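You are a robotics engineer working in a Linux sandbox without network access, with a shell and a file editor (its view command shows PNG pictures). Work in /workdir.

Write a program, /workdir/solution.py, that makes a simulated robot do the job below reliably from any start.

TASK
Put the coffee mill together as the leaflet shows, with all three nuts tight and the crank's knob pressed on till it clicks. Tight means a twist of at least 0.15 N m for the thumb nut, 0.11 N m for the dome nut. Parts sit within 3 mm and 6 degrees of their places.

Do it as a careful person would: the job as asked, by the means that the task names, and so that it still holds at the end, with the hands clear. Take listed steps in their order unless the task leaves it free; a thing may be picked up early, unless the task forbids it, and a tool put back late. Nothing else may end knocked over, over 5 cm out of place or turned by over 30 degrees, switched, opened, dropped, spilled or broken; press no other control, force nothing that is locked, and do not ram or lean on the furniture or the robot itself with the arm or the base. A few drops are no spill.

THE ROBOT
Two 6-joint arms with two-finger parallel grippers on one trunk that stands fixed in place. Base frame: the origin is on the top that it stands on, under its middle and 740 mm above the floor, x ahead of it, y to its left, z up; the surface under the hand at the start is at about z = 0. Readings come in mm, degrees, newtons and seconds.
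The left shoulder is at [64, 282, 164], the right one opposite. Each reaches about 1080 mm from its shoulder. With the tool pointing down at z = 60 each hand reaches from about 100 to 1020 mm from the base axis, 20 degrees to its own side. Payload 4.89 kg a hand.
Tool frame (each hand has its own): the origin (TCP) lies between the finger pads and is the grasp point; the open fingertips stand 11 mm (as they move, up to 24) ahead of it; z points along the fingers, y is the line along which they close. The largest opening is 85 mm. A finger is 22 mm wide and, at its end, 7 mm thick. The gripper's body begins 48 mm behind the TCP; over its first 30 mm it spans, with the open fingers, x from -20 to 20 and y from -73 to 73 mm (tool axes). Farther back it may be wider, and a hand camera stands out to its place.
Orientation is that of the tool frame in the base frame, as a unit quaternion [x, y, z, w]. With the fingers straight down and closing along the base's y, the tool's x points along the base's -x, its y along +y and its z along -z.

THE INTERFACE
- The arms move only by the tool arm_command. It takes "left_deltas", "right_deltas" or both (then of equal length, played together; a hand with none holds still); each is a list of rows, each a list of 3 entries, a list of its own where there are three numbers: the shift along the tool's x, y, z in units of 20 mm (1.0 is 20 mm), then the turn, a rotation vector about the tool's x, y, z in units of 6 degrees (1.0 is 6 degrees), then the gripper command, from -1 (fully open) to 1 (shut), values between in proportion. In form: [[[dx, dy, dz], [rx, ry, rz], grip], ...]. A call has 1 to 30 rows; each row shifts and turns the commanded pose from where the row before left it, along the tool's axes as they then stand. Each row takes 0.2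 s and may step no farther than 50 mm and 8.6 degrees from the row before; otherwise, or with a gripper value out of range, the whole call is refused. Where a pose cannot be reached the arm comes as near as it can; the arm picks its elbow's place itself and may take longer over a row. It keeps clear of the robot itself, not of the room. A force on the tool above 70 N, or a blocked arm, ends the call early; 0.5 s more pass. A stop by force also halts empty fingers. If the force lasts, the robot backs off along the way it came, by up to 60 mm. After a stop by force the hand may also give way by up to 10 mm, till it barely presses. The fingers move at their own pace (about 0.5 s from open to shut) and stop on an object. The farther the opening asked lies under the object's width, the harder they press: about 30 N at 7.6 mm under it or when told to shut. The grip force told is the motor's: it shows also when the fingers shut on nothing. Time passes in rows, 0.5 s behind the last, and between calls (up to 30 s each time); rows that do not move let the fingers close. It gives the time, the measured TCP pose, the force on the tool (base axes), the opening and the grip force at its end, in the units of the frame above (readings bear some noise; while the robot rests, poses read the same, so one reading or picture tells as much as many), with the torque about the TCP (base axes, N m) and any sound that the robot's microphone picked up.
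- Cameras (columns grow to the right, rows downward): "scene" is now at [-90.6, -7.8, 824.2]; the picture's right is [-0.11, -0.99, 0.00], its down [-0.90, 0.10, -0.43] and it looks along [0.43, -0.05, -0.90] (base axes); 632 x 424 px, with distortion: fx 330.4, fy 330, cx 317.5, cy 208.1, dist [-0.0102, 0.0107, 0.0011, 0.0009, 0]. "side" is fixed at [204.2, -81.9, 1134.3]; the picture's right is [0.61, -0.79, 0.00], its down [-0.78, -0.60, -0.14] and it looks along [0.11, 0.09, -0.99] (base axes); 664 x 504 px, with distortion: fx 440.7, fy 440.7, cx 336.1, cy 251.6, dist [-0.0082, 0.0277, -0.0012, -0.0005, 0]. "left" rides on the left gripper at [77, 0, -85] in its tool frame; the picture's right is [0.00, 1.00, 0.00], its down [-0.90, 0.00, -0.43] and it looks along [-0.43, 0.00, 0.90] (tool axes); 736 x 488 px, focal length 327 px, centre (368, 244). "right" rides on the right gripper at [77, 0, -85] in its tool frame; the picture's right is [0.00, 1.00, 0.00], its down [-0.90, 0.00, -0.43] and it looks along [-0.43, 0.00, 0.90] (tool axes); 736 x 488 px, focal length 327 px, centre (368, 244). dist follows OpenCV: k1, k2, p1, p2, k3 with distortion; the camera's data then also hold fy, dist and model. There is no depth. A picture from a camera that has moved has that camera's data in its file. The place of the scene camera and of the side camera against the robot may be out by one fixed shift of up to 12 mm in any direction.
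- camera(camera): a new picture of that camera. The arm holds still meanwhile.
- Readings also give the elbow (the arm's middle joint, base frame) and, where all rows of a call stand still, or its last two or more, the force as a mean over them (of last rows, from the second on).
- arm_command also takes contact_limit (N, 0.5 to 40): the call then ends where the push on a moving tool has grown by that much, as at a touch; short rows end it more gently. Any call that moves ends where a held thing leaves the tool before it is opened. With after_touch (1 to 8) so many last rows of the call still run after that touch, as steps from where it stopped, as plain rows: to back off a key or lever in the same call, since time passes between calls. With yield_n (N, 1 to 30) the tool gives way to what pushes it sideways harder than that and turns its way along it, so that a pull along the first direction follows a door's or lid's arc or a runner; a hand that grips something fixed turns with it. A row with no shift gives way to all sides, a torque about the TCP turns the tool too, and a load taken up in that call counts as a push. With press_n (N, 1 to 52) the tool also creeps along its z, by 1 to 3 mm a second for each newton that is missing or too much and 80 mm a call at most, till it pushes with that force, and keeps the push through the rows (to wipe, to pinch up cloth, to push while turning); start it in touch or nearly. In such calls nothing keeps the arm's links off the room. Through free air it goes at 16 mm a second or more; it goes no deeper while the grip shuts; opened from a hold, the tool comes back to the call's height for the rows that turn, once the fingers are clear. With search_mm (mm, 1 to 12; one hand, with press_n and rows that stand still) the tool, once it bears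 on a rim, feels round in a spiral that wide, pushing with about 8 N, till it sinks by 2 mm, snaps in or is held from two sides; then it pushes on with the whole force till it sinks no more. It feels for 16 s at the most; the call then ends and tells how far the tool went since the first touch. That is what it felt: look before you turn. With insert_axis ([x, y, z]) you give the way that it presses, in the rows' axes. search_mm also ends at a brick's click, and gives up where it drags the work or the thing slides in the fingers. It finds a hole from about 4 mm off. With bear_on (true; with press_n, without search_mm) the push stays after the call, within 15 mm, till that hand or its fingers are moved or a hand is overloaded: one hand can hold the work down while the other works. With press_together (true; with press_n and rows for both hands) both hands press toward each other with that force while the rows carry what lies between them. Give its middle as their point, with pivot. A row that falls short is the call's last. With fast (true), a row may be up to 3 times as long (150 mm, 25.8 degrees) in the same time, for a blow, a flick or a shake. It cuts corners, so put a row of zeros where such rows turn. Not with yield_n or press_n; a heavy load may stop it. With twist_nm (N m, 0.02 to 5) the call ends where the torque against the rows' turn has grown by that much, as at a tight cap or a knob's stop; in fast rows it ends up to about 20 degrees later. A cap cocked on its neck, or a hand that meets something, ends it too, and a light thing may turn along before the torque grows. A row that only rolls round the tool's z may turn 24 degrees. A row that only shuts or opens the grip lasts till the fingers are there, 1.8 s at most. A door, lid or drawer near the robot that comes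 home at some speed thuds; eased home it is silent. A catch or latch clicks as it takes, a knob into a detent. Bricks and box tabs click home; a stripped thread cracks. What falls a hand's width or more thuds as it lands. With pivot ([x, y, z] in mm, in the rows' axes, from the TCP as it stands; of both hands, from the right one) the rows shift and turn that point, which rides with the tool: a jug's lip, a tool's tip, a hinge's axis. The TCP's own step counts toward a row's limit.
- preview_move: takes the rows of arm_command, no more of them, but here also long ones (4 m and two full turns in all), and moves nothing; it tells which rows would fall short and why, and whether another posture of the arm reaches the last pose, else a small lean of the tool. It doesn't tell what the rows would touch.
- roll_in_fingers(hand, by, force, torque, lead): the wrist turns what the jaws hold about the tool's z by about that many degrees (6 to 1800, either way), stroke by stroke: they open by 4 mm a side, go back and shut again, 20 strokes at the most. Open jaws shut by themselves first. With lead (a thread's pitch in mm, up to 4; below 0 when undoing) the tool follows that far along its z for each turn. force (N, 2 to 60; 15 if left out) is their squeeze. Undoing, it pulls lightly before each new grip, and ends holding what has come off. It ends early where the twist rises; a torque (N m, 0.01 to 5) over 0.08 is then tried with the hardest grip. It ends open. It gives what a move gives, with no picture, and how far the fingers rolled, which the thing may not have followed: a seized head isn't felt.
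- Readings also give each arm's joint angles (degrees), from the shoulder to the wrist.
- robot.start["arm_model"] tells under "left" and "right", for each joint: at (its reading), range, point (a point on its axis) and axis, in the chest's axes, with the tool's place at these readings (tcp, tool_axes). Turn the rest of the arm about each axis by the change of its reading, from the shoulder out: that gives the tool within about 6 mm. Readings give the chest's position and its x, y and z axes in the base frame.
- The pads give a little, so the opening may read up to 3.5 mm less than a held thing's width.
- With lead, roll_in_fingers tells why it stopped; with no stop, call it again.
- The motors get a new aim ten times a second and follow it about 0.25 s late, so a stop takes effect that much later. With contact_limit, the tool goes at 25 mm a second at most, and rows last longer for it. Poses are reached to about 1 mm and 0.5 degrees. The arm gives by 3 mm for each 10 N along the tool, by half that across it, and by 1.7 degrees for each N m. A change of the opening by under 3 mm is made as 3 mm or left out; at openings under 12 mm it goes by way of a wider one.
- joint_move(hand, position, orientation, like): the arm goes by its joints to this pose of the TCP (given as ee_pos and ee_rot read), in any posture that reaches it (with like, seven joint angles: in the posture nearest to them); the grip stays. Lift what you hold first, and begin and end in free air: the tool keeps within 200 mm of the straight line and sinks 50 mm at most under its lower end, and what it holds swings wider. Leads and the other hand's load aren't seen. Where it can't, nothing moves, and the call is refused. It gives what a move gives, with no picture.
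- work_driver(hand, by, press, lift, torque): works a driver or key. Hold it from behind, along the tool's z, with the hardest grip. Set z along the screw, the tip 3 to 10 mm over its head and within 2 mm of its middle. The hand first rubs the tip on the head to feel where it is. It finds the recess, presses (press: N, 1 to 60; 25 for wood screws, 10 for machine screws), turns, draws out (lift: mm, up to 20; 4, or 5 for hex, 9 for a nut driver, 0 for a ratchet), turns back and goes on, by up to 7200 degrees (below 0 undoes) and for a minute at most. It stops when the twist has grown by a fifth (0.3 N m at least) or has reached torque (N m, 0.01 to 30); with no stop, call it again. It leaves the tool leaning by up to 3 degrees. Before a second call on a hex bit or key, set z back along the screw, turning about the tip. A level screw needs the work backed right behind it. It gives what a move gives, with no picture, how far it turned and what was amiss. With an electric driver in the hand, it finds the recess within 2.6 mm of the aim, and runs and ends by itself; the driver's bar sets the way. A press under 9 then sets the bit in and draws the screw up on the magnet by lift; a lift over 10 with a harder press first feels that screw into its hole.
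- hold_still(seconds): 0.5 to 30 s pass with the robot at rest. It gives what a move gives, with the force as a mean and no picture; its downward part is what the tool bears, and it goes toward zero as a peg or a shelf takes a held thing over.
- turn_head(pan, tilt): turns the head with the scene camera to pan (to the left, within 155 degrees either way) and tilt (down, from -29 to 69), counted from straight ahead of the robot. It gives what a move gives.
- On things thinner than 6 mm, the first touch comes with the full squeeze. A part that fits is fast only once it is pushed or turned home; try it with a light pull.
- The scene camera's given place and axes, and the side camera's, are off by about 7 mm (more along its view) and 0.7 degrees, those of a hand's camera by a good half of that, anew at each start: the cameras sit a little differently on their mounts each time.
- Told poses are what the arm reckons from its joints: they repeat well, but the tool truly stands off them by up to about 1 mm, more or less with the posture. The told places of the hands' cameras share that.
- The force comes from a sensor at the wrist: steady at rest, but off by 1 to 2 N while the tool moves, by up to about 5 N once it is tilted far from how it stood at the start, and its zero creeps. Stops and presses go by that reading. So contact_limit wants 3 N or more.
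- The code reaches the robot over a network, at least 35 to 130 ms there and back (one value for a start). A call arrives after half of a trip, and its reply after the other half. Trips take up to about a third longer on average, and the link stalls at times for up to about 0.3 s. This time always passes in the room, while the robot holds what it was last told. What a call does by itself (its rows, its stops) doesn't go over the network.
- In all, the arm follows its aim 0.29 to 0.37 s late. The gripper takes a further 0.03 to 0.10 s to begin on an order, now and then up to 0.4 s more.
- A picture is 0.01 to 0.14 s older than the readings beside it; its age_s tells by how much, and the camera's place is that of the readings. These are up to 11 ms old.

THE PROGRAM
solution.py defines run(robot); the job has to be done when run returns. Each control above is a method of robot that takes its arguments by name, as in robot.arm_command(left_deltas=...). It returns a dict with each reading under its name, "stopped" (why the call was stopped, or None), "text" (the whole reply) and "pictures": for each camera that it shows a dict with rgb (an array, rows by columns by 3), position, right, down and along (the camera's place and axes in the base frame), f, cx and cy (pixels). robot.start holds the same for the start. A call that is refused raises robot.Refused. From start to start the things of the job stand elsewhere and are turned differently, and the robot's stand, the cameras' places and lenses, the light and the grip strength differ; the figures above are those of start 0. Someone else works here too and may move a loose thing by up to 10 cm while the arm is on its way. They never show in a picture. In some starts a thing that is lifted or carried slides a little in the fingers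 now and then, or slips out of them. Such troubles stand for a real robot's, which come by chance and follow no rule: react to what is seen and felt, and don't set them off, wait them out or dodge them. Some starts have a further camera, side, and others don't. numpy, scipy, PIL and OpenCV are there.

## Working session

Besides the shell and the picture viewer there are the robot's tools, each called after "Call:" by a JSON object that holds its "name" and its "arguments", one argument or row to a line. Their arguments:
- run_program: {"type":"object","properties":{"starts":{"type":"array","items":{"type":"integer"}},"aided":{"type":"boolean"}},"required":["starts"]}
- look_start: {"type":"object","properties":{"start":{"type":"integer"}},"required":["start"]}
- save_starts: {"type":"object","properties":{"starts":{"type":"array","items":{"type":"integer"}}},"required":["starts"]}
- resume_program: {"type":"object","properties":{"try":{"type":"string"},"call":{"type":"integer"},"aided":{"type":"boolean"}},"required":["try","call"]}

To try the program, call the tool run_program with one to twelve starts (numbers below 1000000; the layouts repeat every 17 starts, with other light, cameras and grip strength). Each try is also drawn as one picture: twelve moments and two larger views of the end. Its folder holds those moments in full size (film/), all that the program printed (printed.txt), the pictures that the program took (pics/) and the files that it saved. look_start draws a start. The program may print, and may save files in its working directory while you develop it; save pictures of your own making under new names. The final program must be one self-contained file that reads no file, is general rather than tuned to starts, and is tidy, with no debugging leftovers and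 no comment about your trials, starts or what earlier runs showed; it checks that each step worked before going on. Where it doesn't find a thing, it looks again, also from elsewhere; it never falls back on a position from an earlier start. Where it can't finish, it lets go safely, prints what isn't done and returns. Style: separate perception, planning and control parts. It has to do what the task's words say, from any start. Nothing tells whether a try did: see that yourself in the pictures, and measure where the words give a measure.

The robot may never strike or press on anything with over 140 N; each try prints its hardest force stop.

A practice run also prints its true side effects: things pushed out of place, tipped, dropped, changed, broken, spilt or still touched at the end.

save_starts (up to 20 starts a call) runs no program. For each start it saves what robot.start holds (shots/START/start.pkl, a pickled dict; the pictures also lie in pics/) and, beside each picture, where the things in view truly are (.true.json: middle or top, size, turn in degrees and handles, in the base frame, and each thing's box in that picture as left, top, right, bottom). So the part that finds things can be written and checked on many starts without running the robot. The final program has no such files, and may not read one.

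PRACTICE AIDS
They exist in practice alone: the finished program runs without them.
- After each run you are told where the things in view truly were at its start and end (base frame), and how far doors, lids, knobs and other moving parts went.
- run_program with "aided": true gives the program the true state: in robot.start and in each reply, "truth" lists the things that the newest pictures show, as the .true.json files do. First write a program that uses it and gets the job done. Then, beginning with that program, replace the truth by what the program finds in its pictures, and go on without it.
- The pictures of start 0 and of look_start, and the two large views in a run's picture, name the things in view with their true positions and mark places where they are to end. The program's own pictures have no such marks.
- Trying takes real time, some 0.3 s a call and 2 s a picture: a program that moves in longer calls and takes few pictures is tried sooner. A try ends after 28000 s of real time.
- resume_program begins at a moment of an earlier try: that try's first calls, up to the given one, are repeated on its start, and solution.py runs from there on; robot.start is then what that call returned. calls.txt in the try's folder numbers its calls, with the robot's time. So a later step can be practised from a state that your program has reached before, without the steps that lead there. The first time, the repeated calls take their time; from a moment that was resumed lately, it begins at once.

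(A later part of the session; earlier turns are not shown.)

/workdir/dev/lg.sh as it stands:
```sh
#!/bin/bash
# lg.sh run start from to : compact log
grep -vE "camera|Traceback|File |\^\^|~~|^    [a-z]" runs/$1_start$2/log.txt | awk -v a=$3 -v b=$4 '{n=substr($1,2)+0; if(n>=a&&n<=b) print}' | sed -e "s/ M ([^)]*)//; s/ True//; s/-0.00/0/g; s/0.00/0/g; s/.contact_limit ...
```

```bash
cd /workdir && dev/lg.sh 013 1 236 330 210 | tail -150; grep LEAVE runs/013_*/log.txt | cut -c1-150
```

```text
[236 578s]     spot case change (0.39 0.33 -0.13 0 0 -0.20) at (336.1 -70.2 -0.7) sup 0.68/0.99
[236 578s]     LEAVE crank sup 0.57/0.96 0.58/0.96 0.58/0.96 crank 161.6
[236 578s] CHECKPOINT crank
[236 578s] TAKE dome nut right cost 2.5 lean 0.0 touch 8.0 yaw 32>67 from (219 -198 0) to (336 -70 167) cpu 42
[237 584s] l 19  pos (420.4 459.2 382.0) F (0.5 1.1 -0.9) gap 32.9
[238 589s] r 18  pos (220.1 -198.5 63.0) F (0.4 0.1 -0.3) gap 44.3
[239 589s]     spot dome nut change (-1.58 1.60 0.01 0 0 0) at (217.4 -196.4 0.0) sup 0.55/1.00
[240 592s] r 9 {cl: 8.0} pos (217.5 -196.5 24.5) F (0.3 0.8 -0.4) gap 44.0
[241 593s] r 1  pos (217.5 -196.5 24.5) F (-0.1 0.1 -0.3) gap 24.8
[242 593s]     gauge_gripped dome nut None change (-0.25 -0.04 0 0 0 0) at (218.3 -196.4 0.6) sup 0.47/0.66
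[243 597s] r 13  pos (335.8 -70.4 250.1) F (-0.1 0.3 -0.7) gap 24.8
[244 597s]     gauge_carried dome nut False change (0.06 0.19 0.05 0 0 0) at (336.3 -70.2 226.1) sup 0.67/0.66 0.70/0.66
[244 597s]     spot case change (-0.17 0.36 0.52 0 0 0.14) at (335.9 -69.8 -0.2) sup 0.69/0.99
[245 602s] r 16  pos (417.5 -460.1 380.0) F (-0.6 0.8 -0.5) gap 24.8
[246 607s] l 23  pos (382.8 20.2 210.3) F (-0.3 2.1 -1.7) gap 41.9
[247 610s] l 10 {cl: 8.0} pos (382.4 20.7 164.6) F (-0.5 2.5 -0.7) gap 41.9
[248 611s] l 1  pos (382.5 20.9 164.6) F (0.1 2.8 -0.9) gap 20.1
[249 615s] r 17  pos (335.9 -70.4 218.6) F (-0.2 0.0 -1.0) gap 24.8
[250 615s]     gauge_carried dome nut False change (0.06 -0.01 0 0 -0.01 0) at (336.3 -70.2 194.4) sup 0.46/0.66 0.51/0.66
[250 615s]     spot case change (-0.11 -0.34 -0.01 0 0 -0.07) at (335.8 -70.1 -0.2) sup 0.67/0.98
[251 618s] r 8  pos (336.0 -70.3 218.3) F (0.3 0.2 -1.0) gap 24.8
[252 618s]     gauge_carried dome nut False change (0.02 0 0.03 0 -0.01 0) at (336.3 -70.5 194.2) sup 0.48/0.66 0.53/0.65
[252 618s]     spot case change (-0.11 -0.02 0.16 0 0 0.19) at (335.7 -70.2 -0.1) sup 0.64/1.00
[253 621s] r 3 {cl: 4.0} pos (335.8 -70.2 208.9) F (-0.4 0.2 -1.0) gap 24.8
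[254 621s]     gauge_carried dome nut False change (0.08 -0.07 0.08 0 -0.01 0) at (336.2 -70.4 184.7) sup 0.59/0.66 0.63/0.67
[254 621s]     spot case change (-0.14 0.04 0.16 0 0 0.10) at (335.5 -70.1 0.1) sup 0.63/1.00
[255 623s] r 6 {cl: 4.0} pos (335.4 -70.1 200.5) F (-0.2 -0.1 0.5) gap 24.8 | ROW 5 : touch
[255 623s]     STANDOFF dome nut 7.8
[256 630s] r 30 {'press_n': 4, 'insert_axis': '(-0.01 0 1.00)'} pos (335.3 -70.4 199.6) F (-0.6 -1.5 2.9) gap 24.8
[257 633s] r 10 {'press_n': 4, 'insert_axis': '(-0.01 0 1.00)'} pos (335.6 -70.1 199.4) F (-0.5 -0.4 2.4) gap 24.8
[258 634s] r 2  pos (335.6 -70.1 199.4) F (-0.1 0.2 -3.2) gap 24.8
[259 635s] r 2  pos (335.5 -68.4 214.3) F (3.6 6.4 -13.1) gap 24.8
[260 635s]     gauge_carried dome nut False change (0 0.02 0 0 0 0) at (336.1 -68.6 190.1) sup 0.56/0.66 0.60/0.66
[260 635s]     spot case change (-0.28 -0.49 -0.38 0 0 -0.39) at (335.3 -70.6 -0.3) sup 0.61/0.97
[261 640s] r 16  pos (335.1 -69.4 218.5) F (0.1 -0.4 -1.0) gap 24.8
[262 640s]     gauge_carried dome nut False change (0.27 0.12 0.19 0 0 0) at (336.2 -70.0 194.2) sup 0.59/0.66 0.61/0.67
[262 640s]     spot case change (0.26 -0.08 -0.16 0 0 0.28) at (335.5 -70.7 -0.5) sup 0.59/1.00
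[263 642s] r 3 {cl: 4.0} pos (335.2 -70.7 211.8) F (-0.1 -0.3 -0.1) gap 24.8
[264 642s]     gauge_carried dome nut False change (0.10 0.04 0.06 0 0 0) at (335.8 -70.9 187.2) sup 0.62/0.66 0.63/0.68
[264 642s]     spot case change (-0.06 0.15 0.08 0 0 0.04) at (335.5 -70.5 -0.4) sup 0.60/1.00
[265 645s] r 6 {cl: 4.0} pos (334.4 -70.1 202.0) F (-0.3 -0.5 0.4) gap 24.8 | ROW 5 : touch
[265 645s]     STANDOFF dome nut 9.5
[266 662s] r 3 {'press_n': 6, 'insert_axis': '(0 0.01 1.00)', 'search_mm': 2} pos (333.9 -70.5 202.0) F (3.3 2.8 3.5) gap 24.8 | the right tool went since the first touch: [-0.7, -0.5, -0.1]
[267 669s] r 30 {'press_n': 4, 'insert_axis': '(-0.01 0 1.00)'} pos (334.4 -70.2 201.1) F (2.1 2.2 1.5) gap 24.8
[268 672s] r 10 {'press_n': 4, 'insert_axis': '(-0.01 0 1.00)'} pos (334.1 -70.3 200.9) F (4.6 2.5 3.1) gap 24.8
[269 673s] r 2  pos (334.0 -70.5 200.9) F (4.2 3.3 -4.0) gap 24.8
[270 674s] r 2  pos (334.1 -70.6 200.8) F (3.4 2.7 1.2) gap 24.8
[271 678s] r 16  pos (333.4 -70.8 199.4) F (0.3 0.2 -0.3) gap 36.3
[272 684s] r 16 {'twist_nm': 0.06} pos (333.7 -71.3 198.9) F (2.4 0.5 0.0) gap 24.8
[273 688s] r 16  pos (333.5 -70.8 198.4) F (-0.3 0.4 -0.7) gap 36.3
[274 693s] r 16 {'twist_nm': 0.06} pos (333.6 -71.0 198.0) F (2.0 0.5 -0.4) gap 24.8
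[275 697s] r 16  pos (333.7 -70.9 197.7) F (-0.4 -0.3 -0.5) gap 36.3
[276 703s] r 16 {'twist_nm': 0.06} pos (334.0 -71.1 197.2) F (2.2 -0.5 0.1) gap 24.8
[277 707s] r 16  pos (333.2 -71.0 196.2) F (0.0 -0.1 -0.9) gap 36.3
[278 712s] r 16 {'twist_nm': 0.06} pos (334.0 -71.3 196.0) F (2.8 0.5 -0.2) gap 24.8
[279 716s] r 16  pos (332.9 -70.8 196.0) F (-0.2 -0.1 -0.6) gap 36.3
[280 718s] r 16 {'twist_nm': 0.06} pos (332.9 -70.7 196.2) F (0.5 0.4 0.3) gap 24.8 | ROW 3 : the torque grew by the amount asked; the commanded pose is now the measured one
[281 720s] r 6  pos (335.1 -70.4 197.5) F (-0.7 0.0 -0.2) gap 36.3
[282 770s] roll r 0 {'by': 1800, 'force': 15, 'torque': 0.17, 'lead': 1.0} pos (335.7 -69.8 197.5) F (-0.7 -0.1 -0.2) gap 37.2 | fingers rolled: 411.0 / strokes: 7 / stopped: the twist at the wrist rose to the 
[283 771s] r 1  pos (335.7 -69.8 197.5) F (-0.5 0.0 0.1) gap 44.3
[284 772s] r 3  pos (335.5 -69.7 257.6) F (0.1 0.1 -0.7) gap 44.3
[285 772s]     spot case change (0.12 -0.12 0.15 0 0 -0.10) at (335.6 -70.7 -0.2) sup 0.69/1.00
[285 772s]     LEAVE dome nut sup 0.68/0.67 0.68/0.67 0.48/1.00 crank 159.8
[286 777s] r 16  pos (420.8 -459.5 378.8) F (-0.7 0.3 -0.6) gap 44.3
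[287 779s] l 1  pos (383.8 21.8 169.6) F (0.2 2.3 -1.9) gap 42.5
[287 779s] CHECKPOINT dome
[288 780s] l 3  pos (382.4 21.4 264.9) F (0.2 1.7 -2.2) gap 42.8
[289 787s] l 29  pos (354.2 -34.2 231.3) F (0.6 1.0 -0.4) gap 32.5
[289 787s] TROUBLE the left arm stopped on its way: it fell short
[290 789s] l 7  pos (355.3 -33.5 236.4) F (-0.8 1.0 -1.0) gap 32.9
[291 789s]     spot case change (0.29 -0.25 0.13 0 0 -0.12) at (335.9 -70.9 -0.1) sup 0.77/1.00
[292 793s] l 11 {cl: 8.0} pos (354.7 -33.3 182.3) F (-0.2 0.9 -0.2) gap 32.5
[293 794s] l 1  pos (354.8 -33.3 182.4) F (-0.3 1.1 0.3) gap 13.9
[294 797s] l 11  pos (377.2 -76.5 182.6) F (-5.1 1.4 -0.1) gap 13.9
[295 799s] l 1  pos (376.9 -76.7 182.6) F (-0.2 1.3 -0.4) gap 32.9
[296 800s] l 3  pos (377.8 -76.1 253.1) F (0.5 0.5 -1.0) gap 32.9
[297 800s]     spot case change (-0.18 0.26 -0.45 0 0 -0.06) at (335.7 -70.7 -0.6) sup 0.76/1.00
[297 800s] CHECKPOINT turn
[297 800s] TAKE knob right cost 4.4 lean 24 touch 15.0 yaw 120>135 from (332 -372 11) to (330 -275 0) cpu 53
[298 807s] l 20  pos (420.7 459.5 378.6) F (-0.1 0.9 -0.6) gap 32.9
[299 813s] r 23  pos (314.5 -340.2 77.0) F (1.6 2.6 -2.8) gap 50.5
[300 813s]     spot knob change (0.28 -0.25 0.01 0 0 0.23) at (332.8 -372.4 11.2) sup 0.56/1.00
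[301 816s] r 11 {cl: 8.0} pos (314.0 -339.8 26.7) F (1.1 2.3 -1.9) gap 50.5
[302 818s] r 1  pos (314.0 -339.7 26.8) F (1.1 2.7 -1.7) gap 31.6
[303 818s]     gauge_gripped knob None change (-0.02 0.31 -0.03 0 0 0) at (333.3 -372.6 11.5) sup 0.36/0.90
[304 822s] r 19  pos (336.7 -280.1 64.6) F (-1.1 -0.5 -0.2) gap 31.6
[305 822s]     gauge_carried knob False change (-0.15 -0.03 -0.05 0 -0.01 0) at (330.4 -274.3 25.7) sup 0.48/0.90 0.52/0.90
[306 825s] r 7 {cl: 4.0} pos (336.9 -281.2 40.0) F (-0.4 -1.0 0.9) gap 31.6 | ROW 7 : touch
[307 826s] r 1  pos (336.8 -281.2 39.9) F (-0.7 -0.8 0.1) gap 49.6
[307 826s] TAKE knob right cost 1.0 lean 0.0 touch 15.0 yaw 135>127 from (330 -275 0) to (420 -83 165) cpu 54
[308 829s] r 10  pos (330.1 -274.8 87.3) F (-0.3 -0.5 0.1) gap 49.6
[309 829s]     spot knob change (0.17 -0.25 0.01 0 0 0) at (330.5 -275.4 0.0) sup 0.67/1.00
[310 832s] r 11 {cl: 8.0} pos (330.5 -275.8 41.3) F (0.0 -0.3 -0.2) gap 49.6
[311 834s] r 1  pos (330.5 -275.8 41.3) F (0.2 -0.3 0.0) gap 31.6
[312 834s]     gauge_gripped knob None change (0.74 0.08 0 0 0 0) at (330.9 -275.8 0.5) sup 0.55/0.89
[313 838s] r 14  pos (419.0 -82.6 242.0) F (0.2 -0.4 -0.7) gap 31.6
[314 838s]     gauge_carried knob False change (-0.04 0 -0.02 0 -0.02 0) at (419.2 -82.8 201.1) sup 0.62/0.89 0.62/0.90
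[314 838s]     spot case change (-1.12 0.44 -0.08 0 0 0.39) at (334.6 -70.2 -0.6) sup 0.63/1.00
[315 840s] r 3 {cl: 4.0} pos (417.9 -82.3 229.9) F (-0.1 0.4 -0.4) gap 31.6
[316 840s]     gauge_carried knob False change (-0.03 0.06 -0.05 0 0 0) at (418.1 -82.4 189.1) sup 0.60/0.90 0.60/0.90
[316 840s]     spot case change (-0.02 0.12 0.13 0 0 -0.06) at (334.5 -70.1 -0.5) sup 0.64/1.00
[317 843s] r 7 {cl: 4.0} pos (419.7 -82.0 208.2) F (0.1 -0.3 1.1) gap 31.6 | ROW 7 : touch
[317 843s]     STANDOFF knob 1.5
[318 844s] r 3 {'press_n': 12, 'insert_axis': '(0 0 1.00)'} pos (419.7 -82.2 207.7) F (1.8 -0.2 10.7) gap 31.6
[318 844s]     STANDOFF knob 1.0
[320 845s] r 3 {'press_n': 20, 'insert_axis': '(0 0 1.00)'} pos (419.9 -82.3 206.5) F (1.2 0.4 17.6) gap 31.6
[320 845s]     STANDOFF knob -0.2
[322 847s] r 3 {'press_n': 28, 'insert_axis': '(0 0.01 1.00)'} pos (421.0 -82.4 205.1) F (3.8 -0.3 25.7) gap 31.6 | heard: snap
[322 847s]     STANDOFF knob -1.6
[324 848s] r 3 {'press_n': 36, 'insert_axis': '(0 0.01 1.00)'} pos (421.1 -81.9 200.0) F (1.5 -0.5 27.4) gap 31.6
[324 848s]     STANDOFF knob -6.7
[326 850s] r 3 {'press_n': 44, 'insert_axis': '(0 0.01 1.00)'} pos (421.1 -81.6 190.4) F (1.1 -1.2 27.4) gap 31.3
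[326 850s]     STANDOFF knob -16.3
[328 851s] r 3 {'press_n': 52, 'insert_axis': '(0 0.01 1.00)'} pos (421.2 -81.7 187.7) F (2.9 -1.4 47.8) gap 31.6
[328 851s]     STANDOFF knob -19.0
[330 854s] r 1  pos (420.3 -81.6 188.8) F (0.0 0.0 -0.8) gap 49.9
runs/013_start1/log.txt:[55 120s]     LEAVE burr shaft sup 0.73/0.96 0.62/1.00 crank -52.0
runs/013_start1/log.txt:[68 142s]     LEAVE ring burr sup 0.71/0.90 0.74/0.88 crank -52.0
runs/013_start1/log.txt:[82 167s]     LEAVE hopper sup 0.72/0.70 0.91/0.63 crank -52.0
runs/013_start1/log.txt:[97 206s]     LEAVE bridge sup 0.75/0.93 0.75/0.93 crank -52.0
runs/013_start1/log.txt:[130 317s]     LEAVE thumb nut sup 0.71/0.99 0.88/0.99 crank -52.0
runs/013_start1/log.txt:[175 446s]     LEAVE thumb nut sup 0.75/0.99 0.76/0.99 crank -52.0
runs/013_start1/log.txt:[186 464s]     LEAVE bush sup 0.71/1.00 0.80/0.80 crank -52.0
runs/013_start1/log.txt:[206 500s]     LEAVE setting wheel sup 0.72/1.00 0.68/0.92 crank -52.0
runs/013_start1/log.txt:[236 578s]     LEAVE crank sup 0.57/0.96 0.58/0.96 0.58/0.96 crank 161.6
runs/013_start1/log.txt:[285 772s]     LEAVE dome nut sup 0.68/0.67 0.68/0.67 0.48/1.00 crank 159.8
runs/013_start1/log.txt:[332 855s]     LEAVE knob sup 0.69/0.19 0.62/0.20 0.63/1.00 crank 89.8
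runs/013_start12/log.txt:[66 144s]     LEAVE burr shaft sup 0.73/0.98 0.61/1.00 crank 64.0
runs/013_start12/log.txt:[79 166s]     LEAVE ring burr sup 0.79/0.92 0.88/0.92 crank 64.0
runs/013_start12/log.txt:[93 188s]     LEAVE hopper sup 0.72/0.70 0.91/0.62 crank 64.0
runs/013_start12/log.txt:[107 210s]     LEAVE bridge sup 0.79/0.95 0.80/0.95 crank 64.0
runs/013_start4/log.txt:[63 128s]     LEAVE burr shaft sup 0.69/0.97 0.55/1.00 crank 8.0
runs/013_start9/log.txt:[54 121s]     LEAVE burr shaft sup 0.73/0.96 0.58/1.00 crank 117.0
runs/013_start9/log.txt:[67 144s]     LEAVE ring burr sup 0.77/0.92 0.87/0.92 crank 117.0
runs/013_start9/log.txt:[81 166s]     LEAVE hopper sup 0.72/0.70 0.90/0.62 crank 117.0
runs/013_start9/log.txt:[99 214s]     LEAVE bridge sup 0.75/0.93 0.73/0.93 crank 117.0
```

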